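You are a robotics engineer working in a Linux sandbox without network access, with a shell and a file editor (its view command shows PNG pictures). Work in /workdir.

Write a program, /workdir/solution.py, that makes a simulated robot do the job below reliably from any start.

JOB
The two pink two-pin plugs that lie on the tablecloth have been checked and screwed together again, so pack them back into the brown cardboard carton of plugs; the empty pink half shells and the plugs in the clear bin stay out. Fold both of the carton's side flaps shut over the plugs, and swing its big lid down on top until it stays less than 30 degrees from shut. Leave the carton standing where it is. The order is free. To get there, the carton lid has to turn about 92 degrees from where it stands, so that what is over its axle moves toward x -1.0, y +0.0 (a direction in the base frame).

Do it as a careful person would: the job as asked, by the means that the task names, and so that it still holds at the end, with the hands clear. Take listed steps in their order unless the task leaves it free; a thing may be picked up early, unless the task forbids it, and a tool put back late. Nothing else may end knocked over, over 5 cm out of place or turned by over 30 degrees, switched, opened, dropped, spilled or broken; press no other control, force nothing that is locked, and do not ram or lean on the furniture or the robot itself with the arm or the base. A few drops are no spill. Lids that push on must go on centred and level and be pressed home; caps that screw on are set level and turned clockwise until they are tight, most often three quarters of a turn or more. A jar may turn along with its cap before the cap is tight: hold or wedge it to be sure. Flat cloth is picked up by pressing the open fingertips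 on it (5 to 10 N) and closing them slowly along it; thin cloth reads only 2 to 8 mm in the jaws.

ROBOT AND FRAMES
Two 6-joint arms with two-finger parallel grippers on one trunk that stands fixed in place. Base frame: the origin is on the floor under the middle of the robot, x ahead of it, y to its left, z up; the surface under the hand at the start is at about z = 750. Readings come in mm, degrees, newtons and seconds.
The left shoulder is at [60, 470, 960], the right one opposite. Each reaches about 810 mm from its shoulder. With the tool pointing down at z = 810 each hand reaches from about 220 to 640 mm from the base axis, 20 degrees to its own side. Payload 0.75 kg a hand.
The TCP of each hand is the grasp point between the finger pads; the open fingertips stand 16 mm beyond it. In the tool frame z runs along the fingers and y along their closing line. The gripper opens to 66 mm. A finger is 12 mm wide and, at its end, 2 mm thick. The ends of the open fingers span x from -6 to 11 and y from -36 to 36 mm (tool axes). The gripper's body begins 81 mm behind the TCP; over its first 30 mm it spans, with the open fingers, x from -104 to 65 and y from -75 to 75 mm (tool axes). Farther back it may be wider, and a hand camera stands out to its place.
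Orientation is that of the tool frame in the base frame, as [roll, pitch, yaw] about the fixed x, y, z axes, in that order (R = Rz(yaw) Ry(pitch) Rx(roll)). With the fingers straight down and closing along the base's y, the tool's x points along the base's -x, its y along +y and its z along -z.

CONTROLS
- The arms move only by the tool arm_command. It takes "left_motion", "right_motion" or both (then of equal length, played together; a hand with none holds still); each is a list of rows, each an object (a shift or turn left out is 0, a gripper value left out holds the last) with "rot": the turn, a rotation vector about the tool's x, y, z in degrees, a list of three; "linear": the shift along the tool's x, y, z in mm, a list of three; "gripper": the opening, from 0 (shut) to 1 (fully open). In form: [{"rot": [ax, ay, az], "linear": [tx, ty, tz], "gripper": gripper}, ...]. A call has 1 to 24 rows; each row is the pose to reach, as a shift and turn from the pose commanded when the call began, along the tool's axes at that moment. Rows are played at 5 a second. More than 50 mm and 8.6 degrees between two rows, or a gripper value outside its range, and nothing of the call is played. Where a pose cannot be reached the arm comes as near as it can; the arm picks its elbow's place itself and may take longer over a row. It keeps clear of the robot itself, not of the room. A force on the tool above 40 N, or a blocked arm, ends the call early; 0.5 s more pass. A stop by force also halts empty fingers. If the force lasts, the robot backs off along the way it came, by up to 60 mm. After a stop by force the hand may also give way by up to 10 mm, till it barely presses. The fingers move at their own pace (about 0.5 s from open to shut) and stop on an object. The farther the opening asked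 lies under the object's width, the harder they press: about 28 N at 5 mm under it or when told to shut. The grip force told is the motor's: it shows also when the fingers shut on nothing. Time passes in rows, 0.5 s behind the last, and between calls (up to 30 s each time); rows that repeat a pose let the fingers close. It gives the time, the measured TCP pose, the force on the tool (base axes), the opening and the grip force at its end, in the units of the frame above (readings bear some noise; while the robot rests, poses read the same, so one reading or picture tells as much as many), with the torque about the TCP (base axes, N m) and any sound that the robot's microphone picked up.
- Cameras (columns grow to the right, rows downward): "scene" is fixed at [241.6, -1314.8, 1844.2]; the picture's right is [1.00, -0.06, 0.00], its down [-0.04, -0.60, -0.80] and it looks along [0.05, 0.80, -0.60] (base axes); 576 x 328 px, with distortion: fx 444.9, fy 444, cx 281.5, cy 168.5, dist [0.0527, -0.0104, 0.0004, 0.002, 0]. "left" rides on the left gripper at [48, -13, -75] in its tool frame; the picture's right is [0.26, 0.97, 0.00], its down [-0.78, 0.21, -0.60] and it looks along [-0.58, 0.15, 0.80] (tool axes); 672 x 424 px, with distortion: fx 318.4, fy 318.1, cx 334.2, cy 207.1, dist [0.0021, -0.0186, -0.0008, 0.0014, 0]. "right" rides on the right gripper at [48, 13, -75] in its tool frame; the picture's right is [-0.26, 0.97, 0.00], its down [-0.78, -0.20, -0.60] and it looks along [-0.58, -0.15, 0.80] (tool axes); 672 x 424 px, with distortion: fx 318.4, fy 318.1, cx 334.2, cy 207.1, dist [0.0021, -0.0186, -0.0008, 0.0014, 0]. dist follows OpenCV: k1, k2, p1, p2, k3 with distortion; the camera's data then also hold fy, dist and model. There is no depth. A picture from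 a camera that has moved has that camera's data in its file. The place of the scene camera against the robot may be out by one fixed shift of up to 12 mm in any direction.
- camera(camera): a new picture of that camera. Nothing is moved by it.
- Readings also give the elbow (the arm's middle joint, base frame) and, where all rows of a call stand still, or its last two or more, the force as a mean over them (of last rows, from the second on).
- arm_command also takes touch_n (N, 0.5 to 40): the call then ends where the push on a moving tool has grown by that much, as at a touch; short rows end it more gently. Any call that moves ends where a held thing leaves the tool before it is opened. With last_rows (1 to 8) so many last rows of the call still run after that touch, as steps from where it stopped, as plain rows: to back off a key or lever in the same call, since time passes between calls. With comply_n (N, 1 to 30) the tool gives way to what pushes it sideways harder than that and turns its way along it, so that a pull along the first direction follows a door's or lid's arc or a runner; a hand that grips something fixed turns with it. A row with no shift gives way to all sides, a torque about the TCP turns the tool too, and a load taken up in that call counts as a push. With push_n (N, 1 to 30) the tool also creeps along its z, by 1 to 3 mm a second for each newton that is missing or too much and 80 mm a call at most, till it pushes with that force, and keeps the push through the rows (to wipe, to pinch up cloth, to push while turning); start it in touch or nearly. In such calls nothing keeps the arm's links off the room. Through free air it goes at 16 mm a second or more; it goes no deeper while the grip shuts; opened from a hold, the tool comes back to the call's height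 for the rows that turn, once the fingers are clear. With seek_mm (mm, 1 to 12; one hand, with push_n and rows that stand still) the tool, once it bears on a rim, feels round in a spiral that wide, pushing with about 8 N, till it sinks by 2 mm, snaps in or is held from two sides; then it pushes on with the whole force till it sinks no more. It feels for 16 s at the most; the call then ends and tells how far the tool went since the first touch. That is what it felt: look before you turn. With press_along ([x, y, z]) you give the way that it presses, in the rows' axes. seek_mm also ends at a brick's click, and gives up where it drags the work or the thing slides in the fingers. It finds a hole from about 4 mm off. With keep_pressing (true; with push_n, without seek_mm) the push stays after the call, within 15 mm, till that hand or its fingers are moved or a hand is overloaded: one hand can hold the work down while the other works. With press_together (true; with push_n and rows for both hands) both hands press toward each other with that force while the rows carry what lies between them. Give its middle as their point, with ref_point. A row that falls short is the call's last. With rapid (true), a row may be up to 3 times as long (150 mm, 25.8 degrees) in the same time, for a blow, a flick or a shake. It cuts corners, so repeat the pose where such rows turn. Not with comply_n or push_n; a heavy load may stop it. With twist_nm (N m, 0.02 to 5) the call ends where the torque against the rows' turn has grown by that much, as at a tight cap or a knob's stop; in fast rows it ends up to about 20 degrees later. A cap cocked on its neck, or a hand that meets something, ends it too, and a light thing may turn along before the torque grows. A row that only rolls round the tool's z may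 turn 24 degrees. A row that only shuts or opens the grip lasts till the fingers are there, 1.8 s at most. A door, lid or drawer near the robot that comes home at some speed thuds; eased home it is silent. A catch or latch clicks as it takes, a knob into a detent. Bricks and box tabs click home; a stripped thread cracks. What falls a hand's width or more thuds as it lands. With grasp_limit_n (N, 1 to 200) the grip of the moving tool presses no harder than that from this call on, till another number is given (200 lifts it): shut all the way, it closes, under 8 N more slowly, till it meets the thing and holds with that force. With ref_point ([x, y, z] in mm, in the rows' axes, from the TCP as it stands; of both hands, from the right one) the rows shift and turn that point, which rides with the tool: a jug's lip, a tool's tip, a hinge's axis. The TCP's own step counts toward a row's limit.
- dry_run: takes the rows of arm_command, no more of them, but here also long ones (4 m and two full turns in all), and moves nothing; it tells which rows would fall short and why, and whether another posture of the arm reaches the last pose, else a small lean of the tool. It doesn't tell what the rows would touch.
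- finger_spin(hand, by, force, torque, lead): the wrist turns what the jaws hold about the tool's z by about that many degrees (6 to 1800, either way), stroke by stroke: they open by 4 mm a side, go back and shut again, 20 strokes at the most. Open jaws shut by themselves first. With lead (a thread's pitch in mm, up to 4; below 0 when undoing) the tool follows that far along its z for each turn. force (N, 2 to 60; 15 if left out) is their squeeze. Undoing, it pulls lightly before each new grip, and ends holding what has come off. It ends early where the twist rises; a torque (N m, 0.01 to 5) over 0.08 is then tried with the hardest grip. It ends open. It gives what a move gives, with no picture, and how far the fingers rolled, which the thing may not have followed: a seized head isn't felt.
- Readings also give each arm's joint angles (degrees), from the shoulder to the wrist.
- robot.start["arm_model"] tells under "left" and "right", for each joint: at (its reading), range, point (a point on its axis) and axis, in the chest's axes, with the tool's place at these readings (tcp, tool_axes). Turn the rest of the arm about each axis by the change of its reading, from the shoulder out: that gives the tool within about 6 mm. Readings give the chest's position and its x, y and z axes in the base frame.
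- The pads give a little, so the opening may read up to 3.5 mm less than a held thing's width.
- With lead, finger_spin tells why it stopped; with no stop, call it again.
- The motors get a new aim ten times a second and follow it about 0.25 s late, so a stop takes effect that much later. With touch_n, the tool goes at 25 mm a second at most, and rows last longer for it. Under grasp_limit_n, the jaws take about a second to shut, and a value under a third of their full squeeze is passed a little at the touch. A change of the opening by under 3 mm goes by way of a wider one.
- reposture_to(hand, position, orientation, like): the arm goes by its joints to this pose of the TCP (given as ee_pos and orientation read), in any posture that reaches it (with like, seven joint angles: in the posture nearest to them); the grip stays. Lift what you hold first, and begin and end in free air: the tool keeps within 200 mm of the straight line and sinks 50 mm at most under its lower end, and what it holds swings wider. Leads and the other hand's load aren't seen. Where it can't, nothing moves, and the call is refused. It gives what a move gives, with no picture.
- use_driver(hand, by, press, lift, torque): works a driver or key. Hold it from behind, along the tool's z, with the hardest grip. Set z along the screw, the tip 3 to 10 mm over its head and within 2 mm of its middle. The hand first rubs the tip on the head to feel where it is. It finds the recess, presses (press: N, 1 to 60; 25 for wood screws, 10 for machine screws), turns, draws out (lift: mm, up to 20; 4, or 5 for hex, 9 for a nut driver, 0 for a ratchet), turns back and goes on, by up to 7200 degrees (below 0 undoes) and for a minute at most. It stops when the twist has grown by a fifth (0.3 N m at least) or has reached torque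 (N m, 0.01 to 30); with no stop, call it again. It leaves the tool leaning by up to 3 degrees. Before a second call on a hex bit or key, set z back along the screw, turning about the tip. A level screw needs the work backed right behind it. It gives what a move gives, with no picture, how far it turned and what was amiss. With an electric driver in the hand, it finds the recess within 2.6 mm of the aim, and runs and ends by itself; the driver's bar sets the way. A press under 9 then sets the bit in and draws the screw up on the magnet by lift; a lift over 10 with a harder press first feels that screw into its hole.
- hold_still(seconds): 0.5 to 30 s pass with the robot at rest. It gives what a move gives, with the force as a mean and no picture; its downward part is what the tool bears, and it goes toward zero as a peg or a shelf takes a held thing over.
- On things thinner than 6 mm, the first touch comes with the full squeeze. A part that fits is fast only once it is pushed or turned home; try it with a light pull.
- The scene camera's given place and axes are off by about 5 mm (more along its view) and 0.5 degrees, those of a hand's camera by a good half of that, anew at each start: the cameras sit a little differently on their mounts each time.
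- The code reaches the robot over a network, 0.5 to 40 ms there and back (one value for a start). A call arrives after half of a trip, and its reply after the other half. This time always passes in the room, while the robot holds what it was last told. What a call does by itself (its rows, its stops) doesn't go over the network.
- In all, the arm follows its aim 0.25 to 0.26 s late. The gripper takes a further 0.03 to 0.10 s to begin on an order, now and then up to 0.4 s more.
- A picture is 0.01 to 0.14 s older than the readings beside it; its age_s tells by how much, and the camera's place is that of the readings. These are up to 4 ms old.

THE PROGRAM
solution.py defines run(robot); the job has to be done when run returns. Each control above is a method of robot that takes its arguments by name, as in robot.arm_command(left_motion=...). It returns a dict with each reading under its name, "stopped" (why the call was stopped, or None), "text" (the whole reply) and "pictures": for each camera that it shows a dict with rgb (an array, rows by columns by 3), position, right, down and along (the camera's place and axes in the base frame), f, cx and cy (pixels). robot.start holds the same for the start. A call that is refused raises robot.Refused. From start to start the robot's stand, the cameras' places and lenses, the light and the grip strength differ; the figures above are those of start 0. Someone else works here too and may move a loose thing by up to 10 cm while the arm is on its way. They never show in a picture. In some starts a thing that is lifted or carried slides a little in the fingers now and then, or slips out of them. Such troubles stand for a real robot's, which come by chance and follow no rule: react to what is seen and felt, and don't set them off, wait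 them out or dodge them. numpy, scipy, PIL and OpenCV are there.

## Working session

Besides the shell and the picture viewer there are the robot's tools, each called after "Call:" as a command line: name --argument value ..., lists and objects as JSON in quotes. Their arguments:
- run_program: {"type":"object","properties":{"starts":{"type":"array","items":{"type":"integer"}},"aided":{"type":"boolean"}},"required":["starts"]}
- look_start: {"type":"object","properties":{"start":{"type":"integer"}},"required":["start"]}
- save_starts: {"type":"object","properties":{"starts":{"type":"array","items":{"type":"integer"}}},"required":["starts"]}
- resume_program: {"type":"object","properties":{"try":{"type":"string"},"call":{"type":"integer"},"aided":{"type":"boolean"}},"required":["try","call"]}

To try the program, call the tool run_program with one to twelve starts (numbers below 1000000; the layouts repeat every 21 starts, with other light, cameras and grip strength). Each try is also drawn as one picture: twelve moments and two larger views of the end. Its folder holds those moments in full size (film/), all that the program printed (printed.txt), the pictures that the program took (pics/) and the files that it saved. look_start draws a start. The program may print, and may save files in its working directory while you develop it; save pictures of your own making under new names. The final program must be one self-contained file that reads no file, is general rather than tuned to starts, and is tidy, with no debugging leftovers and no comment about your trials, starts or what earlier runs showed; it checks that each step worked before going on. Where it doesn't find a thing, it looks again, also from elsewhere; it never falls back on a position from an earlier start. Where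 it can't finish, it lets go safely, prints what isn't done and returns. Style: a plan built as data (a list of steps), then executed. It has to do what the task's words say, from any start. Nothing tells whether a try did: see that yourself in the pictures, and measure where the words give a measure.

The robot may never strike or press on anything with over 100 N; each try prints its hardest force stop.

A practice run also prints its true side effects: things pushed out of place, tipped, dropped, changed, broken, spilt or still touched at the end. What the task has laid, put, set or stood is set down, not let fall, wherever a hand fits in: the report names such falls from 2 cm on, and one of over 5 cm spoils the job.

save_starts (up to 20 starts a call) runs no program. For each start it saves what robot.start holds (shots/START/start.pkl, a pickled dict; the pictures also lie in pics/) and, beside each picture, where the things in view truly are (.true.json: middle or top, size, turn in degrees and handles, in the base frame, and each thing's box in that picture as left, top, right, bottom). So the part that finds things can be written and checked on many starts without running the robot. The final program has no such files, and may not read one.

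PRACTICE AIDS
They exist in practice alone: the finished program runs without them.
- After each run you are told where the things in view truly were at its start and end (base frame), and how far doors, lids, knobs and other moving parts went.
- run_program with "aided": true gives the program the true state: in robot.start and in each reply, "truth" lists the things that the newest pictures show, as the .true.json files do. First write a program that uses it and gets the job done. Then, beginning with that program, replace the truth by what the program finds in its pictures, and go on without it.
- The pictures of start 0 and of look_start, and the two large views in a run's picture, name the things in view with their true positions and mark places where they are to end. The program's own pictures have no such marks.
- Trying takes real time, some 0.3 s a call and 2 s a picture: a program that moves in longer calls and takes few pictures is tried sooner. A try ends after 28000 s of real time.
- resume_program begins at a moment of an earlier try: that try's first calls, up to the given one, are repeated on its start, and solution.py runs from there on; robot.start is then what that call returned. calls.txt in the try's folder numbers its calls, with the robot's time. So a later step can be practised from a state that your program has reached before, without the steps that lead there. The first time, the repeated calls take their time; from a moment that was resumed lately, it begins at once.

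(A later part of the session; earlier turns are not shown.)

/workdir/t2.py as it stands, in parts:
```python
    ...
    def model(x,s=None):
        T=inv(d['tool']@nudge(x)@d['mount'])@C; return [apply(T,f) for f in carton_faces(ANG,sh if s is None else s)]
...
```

View /workdir/v/a.png

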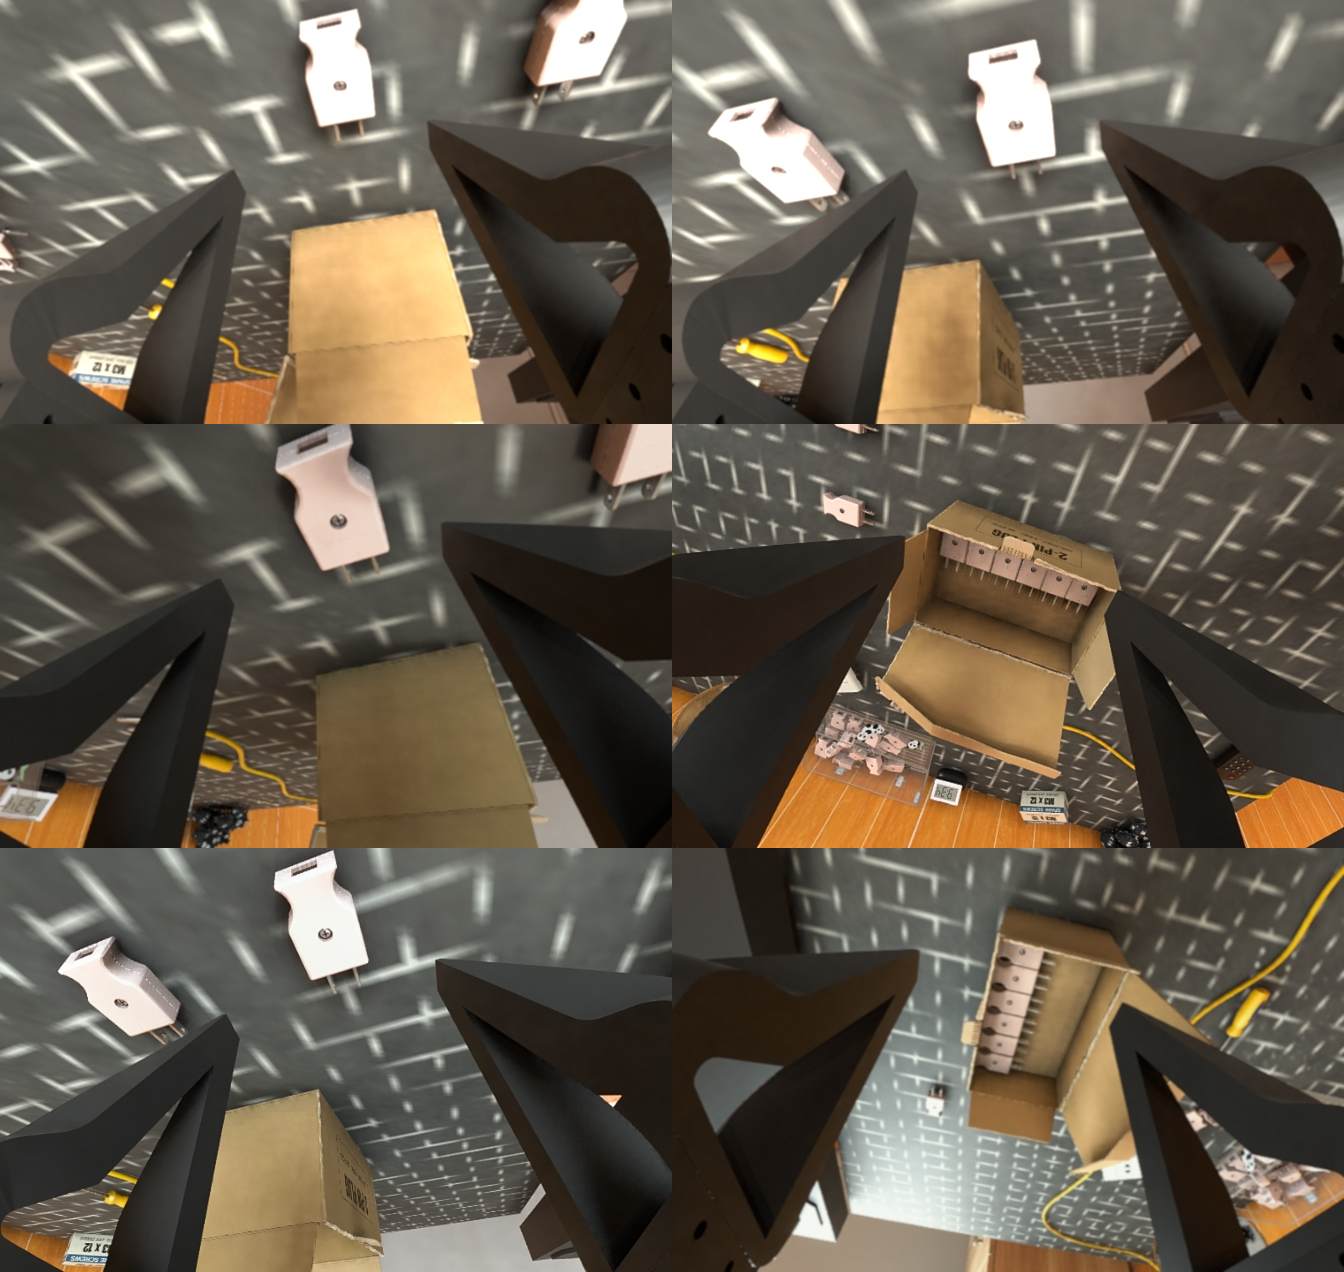

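```bash
mkdir -p /workdir/src && cd /workdir && cat > src/p1_geometry.py <<'E'
"""Pack the two loose plugs into their carton, fold its side flaps and shut its lid.

Units are mm and degrees, and a pose is a 4 x 4 matrix. The arms' readings are some degrees off, so
the carton's outline serves as a gauge: each picture of it refines both the carton's place and the
errors of the camera and arm that took it.
"""
from collections import namedtuple
from functools import lru_cache
from itertools import product

import cv2
import numpy as np
from numpy.linalg import inv, norm
from scipy import ndimage
from scipy.spatial import ConvexHull
from scipy.spatial.transform import Rotation

TABLE = 750           # height of the cloth, roughly
TIP = 16              # fingertips beyond the TCP
OPEN = 66             # widest finger gap
ATTEMPTS = 4

# The carton's frame: origin under its middle, the lid's hinge on the +x side.
HALF_DEPTH, HALF_WIDTH, RIM = 56, 92.5, 92
LID_HINGE = np.array([58, 0, 92.3])
ROW_TOP = 53          # top of the plugs that lie along the front wall
NARROW, WIDE, LID = range(3)
FLAP_SIDE = {NARROW: -1, WIDE: 1}
FLAP_LENGTH = {NARROW: 43.6, WIDE: 51.6}
STANDING_OPEN = 105   # first guess at the angle of each hinge


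class Mishap(Exception):
    """A step did not go as planned."""


# ---------------------------------------------------------------- geometry

def turn(x=0, y=0, z=0):
    """The pose that turns by a rotation vector."""
    pose = np.eye(4)
    pose[:3, :3] = cv2.Rodrigues(np.radians([float(x), y, z]))[0]
    return pose


def shift(x=0, y=0, z=0):
    pose = np.eye(4)
    pose[:3, 3] = x, y, z
    return pose


def nudge(six):
    """The pose of a rotation vector followed by a shift."""
    return shift(*six[3:6]) @ turn(*six[:3])


def twist(pose):
    """The inverse of nudge."""
    return np.r_[Rotation.from_matrix(pose[:3, :3]).as_rotvec(degrees=True), pose[:3, 3]]


def upright(x, y, z, yaw):
    return shift(x, y, z) @ turn(z=yaw)


def from_axes(axes, place):
    return shift(*place) @ turn(*Rotation.from_matrix(np.transpose(axes)).as_rotvec(degrees=True))


def apply(pose, points):
    return np.asarray(points, float) @ pose[:3, :3].T + pose[:3, 3]


def placed(pose, solids):
    return [apply(pose, solid) for solid in solids]


def apart(first, second):
    """Distance and angle between two poses."""
    six = twist(inv(first) @ second)
    return norm(six[3:]), norm(six[:3])


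def fingertips(point, yaw=0, ahead=0, aside=0):
    """The tool pose with the fingertips at a point, pointing down and leaning toward +x and +y."""
    return shift(*point) @ turn(x=aside) @ turn(y=-ahead) @ turn(z=yaw) @ turn(y=180) @ shift(z=-TIP)


def slopes(function, at, step=0.02):
    """The Jacobian of a function, by differences."""
    value = function(at)
    return np.stack([(function(at + step * unit) - value) / step for unit in np.eye(len(at))], 1)


# ---------------------------------------------------------------- shapes, as lists of convex solids

def block(xs, ys, zs):
    return np.array(list(product(xs, ys, zs)), float)


def finger_solids(gap):
    finger = np.vstack([block((-6, 11), (0, 2), (TIP,)), block((-26, 27), (3, 27), (-42,)),
                        block((-32, 32), (3, 29), (-66,))])
    return [(finger + (0, gap / 2, 0)) * (1, side, 1) for side in (-1, 1)]


HAND_BODY = [block((-27, 27), (-75, 75), (-81, -110)), block((-113, 0), (-27, 27), (-100, -148)),
             block((27, 68), (-25, 25), (-76, -100)), block((-40, 40), (-45, 45), (-66, -230))]


def on_lid(angle, along, y, under=0):
    """A point of the lid, given by its distance from the hinge and its depth under the top."""
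    return apply(shift(*LID_HINGE) @ turn(y=angle), (-along, y, -under))


def carton_parts(angles):
    """The carton's flat panels: those of each hinged part, and last those of the box."""
    parts = []
    for flap, front_corner in ((NARROW, -44.5), (WIDE, -49.5)):
        side, length = FLAP_SIDE[flap], FLAP_LENGTH[flap]
        panel = [(-50.5, 0, 0), (52.7, 0, 0), (48, -side * length, 0), (front_corner, -side * length, 0)]
        parts.append([apply(shift(0, side * HALF_WIDTH, RIM) @ turn(x=-side * angles[flap]), panel)])
    top = [(-1.5, -90, 0), (-1.5, 90.5, 0), (108, 92, 0), (108, -26, 0), (82, -90, 0)]
    lips = [[(108, 91.5, 0), (108, -26, 0), (107, -26, 20), (107, 91.5, 20)],
            [(108, -26, 0), (82, -90, 0), (80.5, -90, 27.5), (106, -26, 27.5)]]
    parts.append([apply(shift(*LID_HINGE) @ turn(y=angles[LID]), np.multiply(panel, (-1, 1, -1)))
                  for panel in [top] + lips])
    floor = np.array([(-1, -1, 0), (1, -1, 0), (1, 1, 0), (-1, 1, 0)]) * (HALF_DEPTH, HALF_WIDTH, 0.0)
    rim = floor + (0, 0, RIM)
    parts.append([floor] + [np.array([floor[i - 1], floor[i], rim[i], rim[i - 1]]) for i in range(4)])
    return parts


def carton_solids(angles):
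    return [panel for part in carton_parts(angles) for panel in part]


# A plug's frame: origin under the middle of its body, the pins toward +x.
Lie = namedtuple("Lie", "solids width height")
Plug = namedtuple("Plug", "pose lie")
PLUG_BODY = [np.vstack([block((x,), (-half, half), (0, 16)) for x, half in sections])
             for sections in ([(-21.5, 11), (-12, 8.3)], [(-12, 8.3), (-3, 13.7), (21.5, 13.7)])]
FLAT = Lie(PLUG_BODY, 28, 16)
ON_EDGE = Lie(placed(shift(0, 8, 13.7) @ turn(x=90), PLUG_BODY), 16, 28)


def plug_bulk(plug):
    """The box around a plug with its pins."""
    return apply(plug.pose, block((-21.5, 37.5), (-plug.lie.width / 2, plug.lie.width / 2), (0, plug.lie.height)))


def panel_points(panels):
    """Points on flat convex panels, densest along their edges."""
    points = []
    for panel in panels:
        edge = np.vstack([np.linspace(a, b, int(norm(b - a) / 6) + 2) for a, b in zip(panel, np.roll(panel, 1, 0))])
        points += [edge] + [(edge + (panel.mean(0) - edge) * share)[::3] for share in (0.3, 0.6)]
    return np.vstack(points)


def box_points(corners):
    return panel_points([corners[[0, 2, 6, 4]], corners[[1, 3, 7, 5]]])


@lru_cache(None)
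def hand_hulls(gap):
    return [ConvexHull(solid).equations for solid in finger_solids(gap) + HAND_BODY]


def room(tool, hulls, points):
    """How far the nearest of the points is from the hulls that ride with the tool."""
    local = apply(inv(tool), points).T
    return min((hull[:, :3] @ local + hull[:, 3:]).max(0).min() for hull in hulls)


E
cat > src/p2_vision.py <<'E'
# ---------------------------------------------------------------- vision

# An image in which the wanted thing is bright and hidden pixels are NaN, and the 3 x 4 matrix that projects into it.
Sight = namedtuple("Sight", "image lens")
Fit = namedtuple("Fit", "values information share count")


def project(lens, points):
    pixels = points @ lens[:, :3].T + lens[:, 3]
    return pixels[..., :2] / np.maximum(pixels[..., 2:], 4)


def sample(image, pixels):
    pixels = np.clip(pixels, -9, 9999).astype(np.float32)
    return cv2.remap(image, pixels, None, cv2.INTER_LINEAR, borderValue=np.nan)


def disc(size):
    return cv2.getStructuringElement(cv2.MORPH_ELLIPSE, (size, size))


def silhouette(lens, solids, shape):
    mask = np.zeros(shape, np.uint8)
    for solid in solids:
        cv2.fillConvexPoly(mask, cv2.convexHull(np.round(project(lens, solid) * 8).astype(np.int32)), 1, shift=3)
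    return mask


class Picture:
    """A picture freed of distortion, with its colours taken against the grey of the cloth."""

    def __init__(self, data, hiding=()):
        self.reading = from_axes([data["right"], data["down"], data["along"]], data["position"])
        self.matrix = np.array([[data["f"], 0, data["cx"]], [0, data.get("fy", data["f"]), data["cy"]], [0, 0, 1]])
        height, width = data["rgb"].shape[:2]
        source, _ = cv2.initUndistortRectifyMap(self.matrix, np.array(data.get("dist", np.zeros(5)), float), None,
                                                self.matrix, (width, height), cv2.CV_32FC2)
        rgb = cv2.remap(data["rgb"].astype(np.float32), source, None, cv2.INTER_LINEAR,
                        borderMode=cv2.BORDER_REPLICATE)
        hidden = cv2.dilate(silhouette(self.lens(np.eye(4)), hiding, (height, width)), disc(25)) > 0
        self.hidden = hidden | (source < 0).any(2) | (source > (width - 1, height - 1)).any(2)
        red, self.green, blue = cv2.split(cv2.GaussianBlur(rgb, (0, 0), 0.6) + 8)
        redness, yellowness = np.log(red / self.green), np.log(self.green / blue)
        grey = ~self.hidden & (yellowness <= np.percentile(yellowness[~self.hidden], 45))
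        self.redness = redness - np.median(redness[grey])
        self.yellowness = yellowness - np.median(yellowness[grey])

    def lens(self, camera):
        return self.matrix @ inv(camera)[:3]

    def sight(self, image, camera):
        return Sight(np.where(self.hidden, np.nan, image).astype(np.float32), self.lens(camera))

    def muted(self):
        """1 for colours as dull as cardboard, 0 for a vivid yellow or orange."""
        return np.clip((1 - self.yellowness - np.maximum(self.redness - 0.3, 0)) / 0.28, 0, 1)

    def card_area(self, camera):
        return self.sight(np.clip((self.yellowness - 0.12) / 0.14, 0, 1) * self.muted(), camera)

    def card_edges(self, camera):
        """Like card_area, but linear in the light, so that a blurred edge stays in its place."""
        return self.sight(self.green * (1 - np.exp(-self.yellowness)) / 100 * self.muted(), camera)

    def pale_from_above(self, camera, centre, span):
        """A map, at 1 mm a pixel, of the pale or pink patches that are broader than the cloth's pattern."""
        to_map = inv(self.lens(camera) @ shift(*(centre - (span, span, 0)))[:, [0, 1, 3]])
        grid = np.dstack(np.meshgrid(*[np.arange(-span, span)] * 2, [0])).astype(float) + centre
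        pixels = project(self.lens(camera), grid)
        light, pink = [sample(self.sight(image, camera).image, pixels)
                       for image in (np.log(self.green), self.redness - np.maximum(self.yellowness - 0.1, 0))]
        hidden = np.isnan(light)
        light = cv2.morphologyEx(np.where(hidden, 9, light), cv2.MORPH_OPEN, disc(9))
        light = cv2.morphologyEx(light, cv2.MORPH_TOPHAT, np.ones((55, 55)))
        pink = cv2.medianBlur(np.nan_to_num(pink), 5)
        pale = np.clip(np.maximum((light - 0.3) / 0.6, 0) + np.maximum((pink - 0.05) / 0.12, 0), 0, 1)
        pale *= 1 - np.nan_to_num(sample(self.card_area(camera).image, pixels))
        lens = to_map @ self.lens(camera)
        return Sight(np.where(hidden, np.nan, pale).astype(np.float32), lens * 100)


def outline(lens, solids, spacing):
    """Points along the solids' silhouette, as weights on their corners, and the outward normals there."""
    pixels = project(lens, np.vstack(solids))
    corner = np.eye(len(pixels))
    weights, normals, hulls, first = [], [], [], 0
    for solid in solids:
        ring = cv2.convexHull(pixels[first:first + len(solid)].astype(np.float32), returnPoints=False).ravel() + first
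        first += len(solid)
        sides = pixels[np.roll(ring, -1)] - pixels[ring]
        lengths = norm(sides, axis=1) + 1e-9
        outward = sides[:, ::-1] * (1, -1) / lengths[:, None]
        hulls.append((outward, (outward * pixels[ring]).sum(1)))
        for a, b, normal, length in zip(ring, np.roll(ring, -1), outward, lengths):
            count = min(round(length / spacing), 80)
            share = (np.arange(count)[:, None] + 0.5) / max(count, 1)
            weights.append((1 - share) * corner[a] + share * corner[b])
            normals.append(np.tile(normal, (count, 1)))
    weights, normals = np.vstack(weights), np.vstack(normals)

    def covered(offset):
        points = weights @ pixels + offset * normals
        return np.any([(points @ outward.T < levels).all(1) for outward, levels in hulls], 0)

    keep = covered(-2.5) & ~covered(1) & ~covered(2.5)
    return weights[keep], normals[keep]


def sweep(sight, solids, centre, span, step, yaws):
    """The upright pose near a centre at which the solids' outline shows most contrast, and that contrast."""
    scale = np.ptp(project(sight.lens, centre + block((0, 1), (0, 1), (0,))), axis=0).max()
    margin = float(np.clip(step * scale, 2, 14))
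    image = cv2.GaussianBlur(sight.image, (2 * int(margin / 2) + 1,) * 2, margin / 2)
    steps = np.arange(-(span // step), span // step + 1) * step
    offsets = block(steps, steps, (0,))
    best = (-1, upright(*centre, 0))
    for yaw in yaws:
        shape = placed(upright(*centre, yaw), solids)
        weights, normals = outline(sight.lens, shape, 1.5 * margin)
        if len(weights):
            pixels = project(sight.lens, weights @ np.vstack(shape) + offsets[:, None])
            contrast = sample(image, pixels - margin * normals) - sample(image, pixels + margin * normals)
            scores = np.nan_to_num(contrast).mean(1)
            if scores.max() > best[0]:
                best = (scores.max(), upright(*(centre + offsets[scores.argmax()]), yaw))
    return best


def nearest_edges(image, points, normals, reach):
    """How far along each normal the image steps down from bright to dark, and by how much."""
    along = np.arange(-reach - 3, reach + 3.1, 0.5)
    pixels = points[:, None] + along[:, None] * normals[:, None]
    across = normals[:, None, ::-1] * (1.5, -1.5)
    profile = np.mean([sample(image, pixels + side * across) for side in (-1, 0, 1)], 0)
    drop = np.nan_to_num(-6 * ndimage.gaussian_filter1d(profile, 2.4, axis=1, order=1, truncate=2.5))
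    peak = np.clip((drop * np.exp(-0.5 * (along / reach) ** 2) * (abs(along) <= reach)).argmax(1), 1, len(along) - 2)
    before, at, after = [drop[np.arange(len(points)), peak + i] for i in (-1, 0, 1)]
    return along[peak] + 0.25 * np.clip((before - after) / np.minimum(before - 2 * at + after, -1e-6), -2, 2), at


def fit_outline(sight, model, spread, reaches, faintest):
    """The model's values that lay its outline on the image's edges, and the share of the outline that they meet."""
    spread = np.array(spread, float)
    values = np.zeros(len(spread))
    for reach in reaches:
        weights, normals = outline(sight.lens, model(values), 4)

        def pixels(trial):
            return project(sight.lens, weights @ np.vstack(model(trial)))

        seen = np.isfinite(sample(sight.image, pixels(values)[None])[0]) if len(weights) else []
        if sum(seen) < 12:
            return Fit(values, None, 0, 0)
        weights, normals = weights[seen], normals[seen]
        offsets, strength = nearest_edges(sight.image, pixels(values), normals, reach)
        jacobian = slopes(lambda trial: (pixels(trial) * normals).sum(1), values)
        trust = np.clip(strength / faintest - 0.5, 0, 1)
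        change = np.zeros(len(spread))
        for _ in range(6):
            weight = trust / (1 + ((offsets - jacobian @ change) / (0.3 * reach)) ** 2) / max(1.5, reach / 2) ** 2
            information = jacobian.T @ (jacobian * weight[:, None])
            change = np.linalg.solve(information + np.diag(spread ** -2),
                                     jacobian.T @ (weight * offsets) - values / spread ** 2)
        values = values + change
    met = (trust > 0.5) & (abs(offsets - jacobian @ change) < 1.5)
    return Fit(values, information, met.mean(), met.sum())


def scan_hinge(sight, carton, angles, hinge):
    """The least angle of one hinged part that explains the cardboard in the picture."""
    evidence = np.nan_to_num(sight.image - 0.5)
    trials = np.arange(0, 140, 3.0)
    scores = []
    for angle in trials:
        solids = placed(carton, carton_solids(np.where(np.arange(3) == hinge, angle, angles)))
        scores.append((silhouette(sight.lens, solids, evidence.shape) * evidence).sum())
    return trials[np.argmax(np.array(scores) - trials)]


def find_plugs(picture, camera, centre, span):
    """The plugs that lie on the cloth around a centre, each with how well it matches."""
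    sight = picture.pale_from_above(camera, centre + (0, 0, FLAT.height), span)
    patches = cv2.morphologyEx((sight.image > 0.6).astype(np.uint8), cv2.MORPH_OPEN, disc(11))
    _, _, stats, middles = cv2.connectedComponentsWithStats(patches)
    found = []
    for area, middle in zip(stats[1:, cv2.CC_STAT_AREA], middles[1:]):
        if not 350 < area < 4000:
            continue
        near = centre + (*(middle - span), 0)
        matches = []
        for lie in (FLAT, ON_EDGE):
            rough = sweep(sight, lie.solids, near, 24, 2, range(0, 360, 12))[1]
            for start in (rough, rough @ turn(z=180)):
                def pose(values):
                    return start @ upright(values[0], values[1], 0, values[2])

                fit = fit_outline(sight, lambda values: placed(pose(values), lie.solids), (5, 5, 10), (5, 3, 3), 0.25)
                matches.append((fit.share if fit.count >= 15 else 0, Plug(pose(fit.values), lie)))
        found.append(max(matches, key=lambda match: match[0]))
    return found


E
cat > t5.py <<'E'
import pickle,time,sys,json
exec(open('src/p1_geometry.py').read()+open('src/p2_vision.py').read())
np.set_printoptions(precision=1,suppress=True,linewidth=200)
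def tool_reading(r,h): return from_axes(Rotation.from_euler('xyz',r[h+'_orientation'],degrees=True).as_matrix().T,r[h+'_ee_pos'])
def cam_reading(d): return from_axes([d["right"], d["down"], d["along"]], d["position"])
def Y0(s):
    s%=21
    return -50 if s in(0,3,6,9,12) else 0 if s in(1,4,7,10,13,15) else 50
if __name__=='__main__':
  for s in range(21):
    st=pickle.load(open(f'shots/{s}/start.pkl','rb'));out=[]
    for c in('scene','left','right'):
        t=time.time();d=st['pictures'][c]
        hid=[] if c=='scene' else placed(inv(cam_reading(d))@tool_reading(st,c),finger_solids(66))
        p=Picture(d,hid);cam=p.reading;A=np.full(3,105.)
        sc,C=sweep(p.card_area(cam),carton_solids(A),np.array([450,0,750.]),400,12,range(-20,21,10))
        f=fit_outline(p.card_edges(cam),lambda v:placed(cam@nudge(v)@inv(cam)@C,carton_solids(A+v[6:])),[6,6,6,30,30,30,4,4,4] if c!='scene' else [1,1,1,15,15,15,4,4,4],(14,10,7,5,4,3,3) if c!='scene' else (5,4,3,3),.03)
        out.append(f'{c[0]} {sc:.2f} {C[:2,3]-(454,Y0(s))} q{f.share:.2f} n{f.count} {A+f.values[6:]} {time.time()-t:.1f}s')
    print(s,' | '.join(out))
E
python3 t5.py
```

```text
0 s 0.77 [-4. 14.] q1.00 n97 [105.  105.5 107. ] 0.2s | l 0.33 [20. 14.] q0.99 n138 [105.  105.8 105.1] 0.2s | r 0.34 [-16.   2.] q0.97 n187 [102.6 105.1 106.2] 0.2s
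1 s 0.88 [8. 0.] q0.91 n113 [105.  105.9 106.6] 0.1s | l 0.29 [ -4. -24.] q0.89 n142 [105.  107.  107.7] 0.2s | r 0.42 [ -4. -12.] q0.99 n185 [103.4 106.  107.7] 0.1s
2 s 0.85 [-4. -2.] q0.92 n188 [105.7 104.1 105.3] 0.1s | l 0.45 [-4. 22.] q0.97 n165 [105.  106.4 105.1] 0.2s | r 0.31 [  8. -14.] q0.95 n122 [102.7 105.  105.2] 0.2s
3 s 0.78 [-16. -10.] q0.88 n107 [105.  104.5 106.5] 0.1s | l 0.43 [-28. -22.] q0.98 n205 [105.7 106.5 108.1] 0.1s | r 0.25 [ 20. -22.] q0.82 n156 [105.  107.9 105.4] 0.2s
4 s 0.74 [-16. -24.] q0.86 n137 [105.  105.2 109. ] 0.1s | l 0.43 [-16.   0.] q0.91 n181 [105.  106.2 106. ] 0.1s | r 0.37 [-28. -36.] q0.99 n199 [103.6 107.1 109.3] 0.2s
5 s 0.79 [-28.  -2.] q0.93 n170 [105.4 106.4 105.9] 0.1s | l 0.48 [ 8. -2.] q0.97 n170 [105.  106.6 106. ] 0.1s | r 0.26 [ 212. -206.] q0.25 n56 [105.  103.6 100. ] 0.2s
6 s 0.66 [-16. -10.] q0.97 n158 [105.  104.8 106.7] 0.1s | l 0.35 [ 8. 14.] q0.98 n151 [105.  105.8 104.1] 0.2s | r 0.24 [-16.   2.] q1.00 n147 [105.  105.3 105. ] 0.2s
7 s 0.85 [-4.  0.] q0.92 n160 [103.9 106.1 105.6] 0.1s | l 0.50 [-28. -24.] q0.98 n196 [105.9 106.1 106.8] 0.1s | r 0.35 [-28.   0.] q0.99 n169 [102.3 105.  107.2] 0.1s
8 s 0.66 [ 8. -2.] q0.84 n117 [105.1 105.  105.6] 0.1s | l 0.37 [-4. 10.] q0.98 n150 [105.  106.  103.7] 0.2s | r 0.28 [-16. -26.] q0.61 n99 [101.7 105.  105.5] 0.2s
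9 s 0.73 [-4.  2.] q0.90 n140 [105.  105.5 107.6] 0.1s | l 0.34 [-4. 14.] q0.96 n135 [105.  106.2 104.3] 0.1s | r 0.47 [-40.   2.] q0.99 n200 [103.6 106.  106.5] 0.2s
10 s 0.75 [ 20. -48.] q0.97 n114 [105.7 104.1 107.9] 0.1s | l 0.41 [20.  0.] q0.97 n153 [105.  106.1 104.6] 0.2s | r 0.34 [-16. -12.] q0.96 n150 [105.  105.5 105. ] 0.2s
11 s 0.75 [  8. -14.] q0.90 n113 [105.  105.3 106.4] 0.1s | l 0.50 [-4. 10.] q0.97 n201 [105.8 106.5 107.5] 0.1s | r 0.24 [ 8. 10.] q0.90 n111 [102.3 105.  104.3] 0.2s
12 s 0.83 [-4. 26.] q0.95 n149 [105.  106.5 106.4] 0.1s | l 0.35 [-16. -22.] q0.90 n182 [105.  106.8 106.9] 0.2s | r 0.53 [-16.   2.] q0.98 n205 [102.4 106.1 107.7] 0.2s
13 s 0.84 [-4. 24.] q0.98 n121 [105. 105. 107.] 0.1s | l 0.35 [32.  0.] q0.98 n139 [105.  107.1 104.7] 0.2s | r 0.32 [-4. 12.] q0.84 n101 [107.  105.  104.3] 0.2s
14 s 0.74 [-28. -26.] q0.84 n137 [105.  104.7 106.9] 0.1s | l 0.53 [20. 22.] q0.95 n182 [105.  108.6 105.9] 0.2s | r 0.23 [ 176. -170.] q0.24 n62 [106.  105.  103.6] 0.2s
15 s 0.67 [-16.   0.] q0.84 n135 [105.  105.2 106.1] 0.1s | l 0.29 [-16. -12.] q0.91 n145 [105.  106.  103.9] 0.2s | r 0.40 [-16. -12.] q0.90 n156 [101.7 105.  105.5] 0.1s
16 s 0.70 [  8. -14.] q0.97 n138 [106.2 103.9 107.5] 0.1s | l 0.40 [ 20. -14.] q0.96 n142 [105.  105.9 104.2] 0.2s | r 0.24 [ 200. -182.] q0.26 n59 [105.4 105.  100.2] 0.2s
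17 s 0.83 [-4. -2.] q0.96 n148 [105.  106.1 106.2] 0.1s | l 0.45 [ 8. 10.] q0.99 n161 [105.  106.  104.8] 0.2s | r 0.30 [  8. -14.] q0.93 n133 [103.  105.  106.1] 0.1s
18 s 0.82 [-28.  22.] q0.94 n200 [104.4 104.9 105.9] 0.1s | l 0.47 [-16.  10.] q0.97 n175 [105.  107.4 105.8] 0.2s | r 0.24 [ 176. -218.] q0.26 n62 [105.4 104.9 102.9] 0.2s
19 s 0.67 [-16.  22.] q0.82 n170 [103.3 104.9 107.4] 0.1s | l 0.38 [ -4. -14.] q0.94 n162 [105.  108.5 102.3] 0.2s | r 0.16 [-16.  82.] q0.43 n44 [105. 105. 105.] 0.2s
20 s 0.64 [-16. -38.] q0.81 n99 [105.  105.9 103.3] 0.1s | l 0.37 [ 8. 10.] q0.97 n189 [105.  106.4 107.9] 0.2s | r 0.31 [ 20. -14.] q0.98 n130 [103.9 105.  105.4] 0.2s
```

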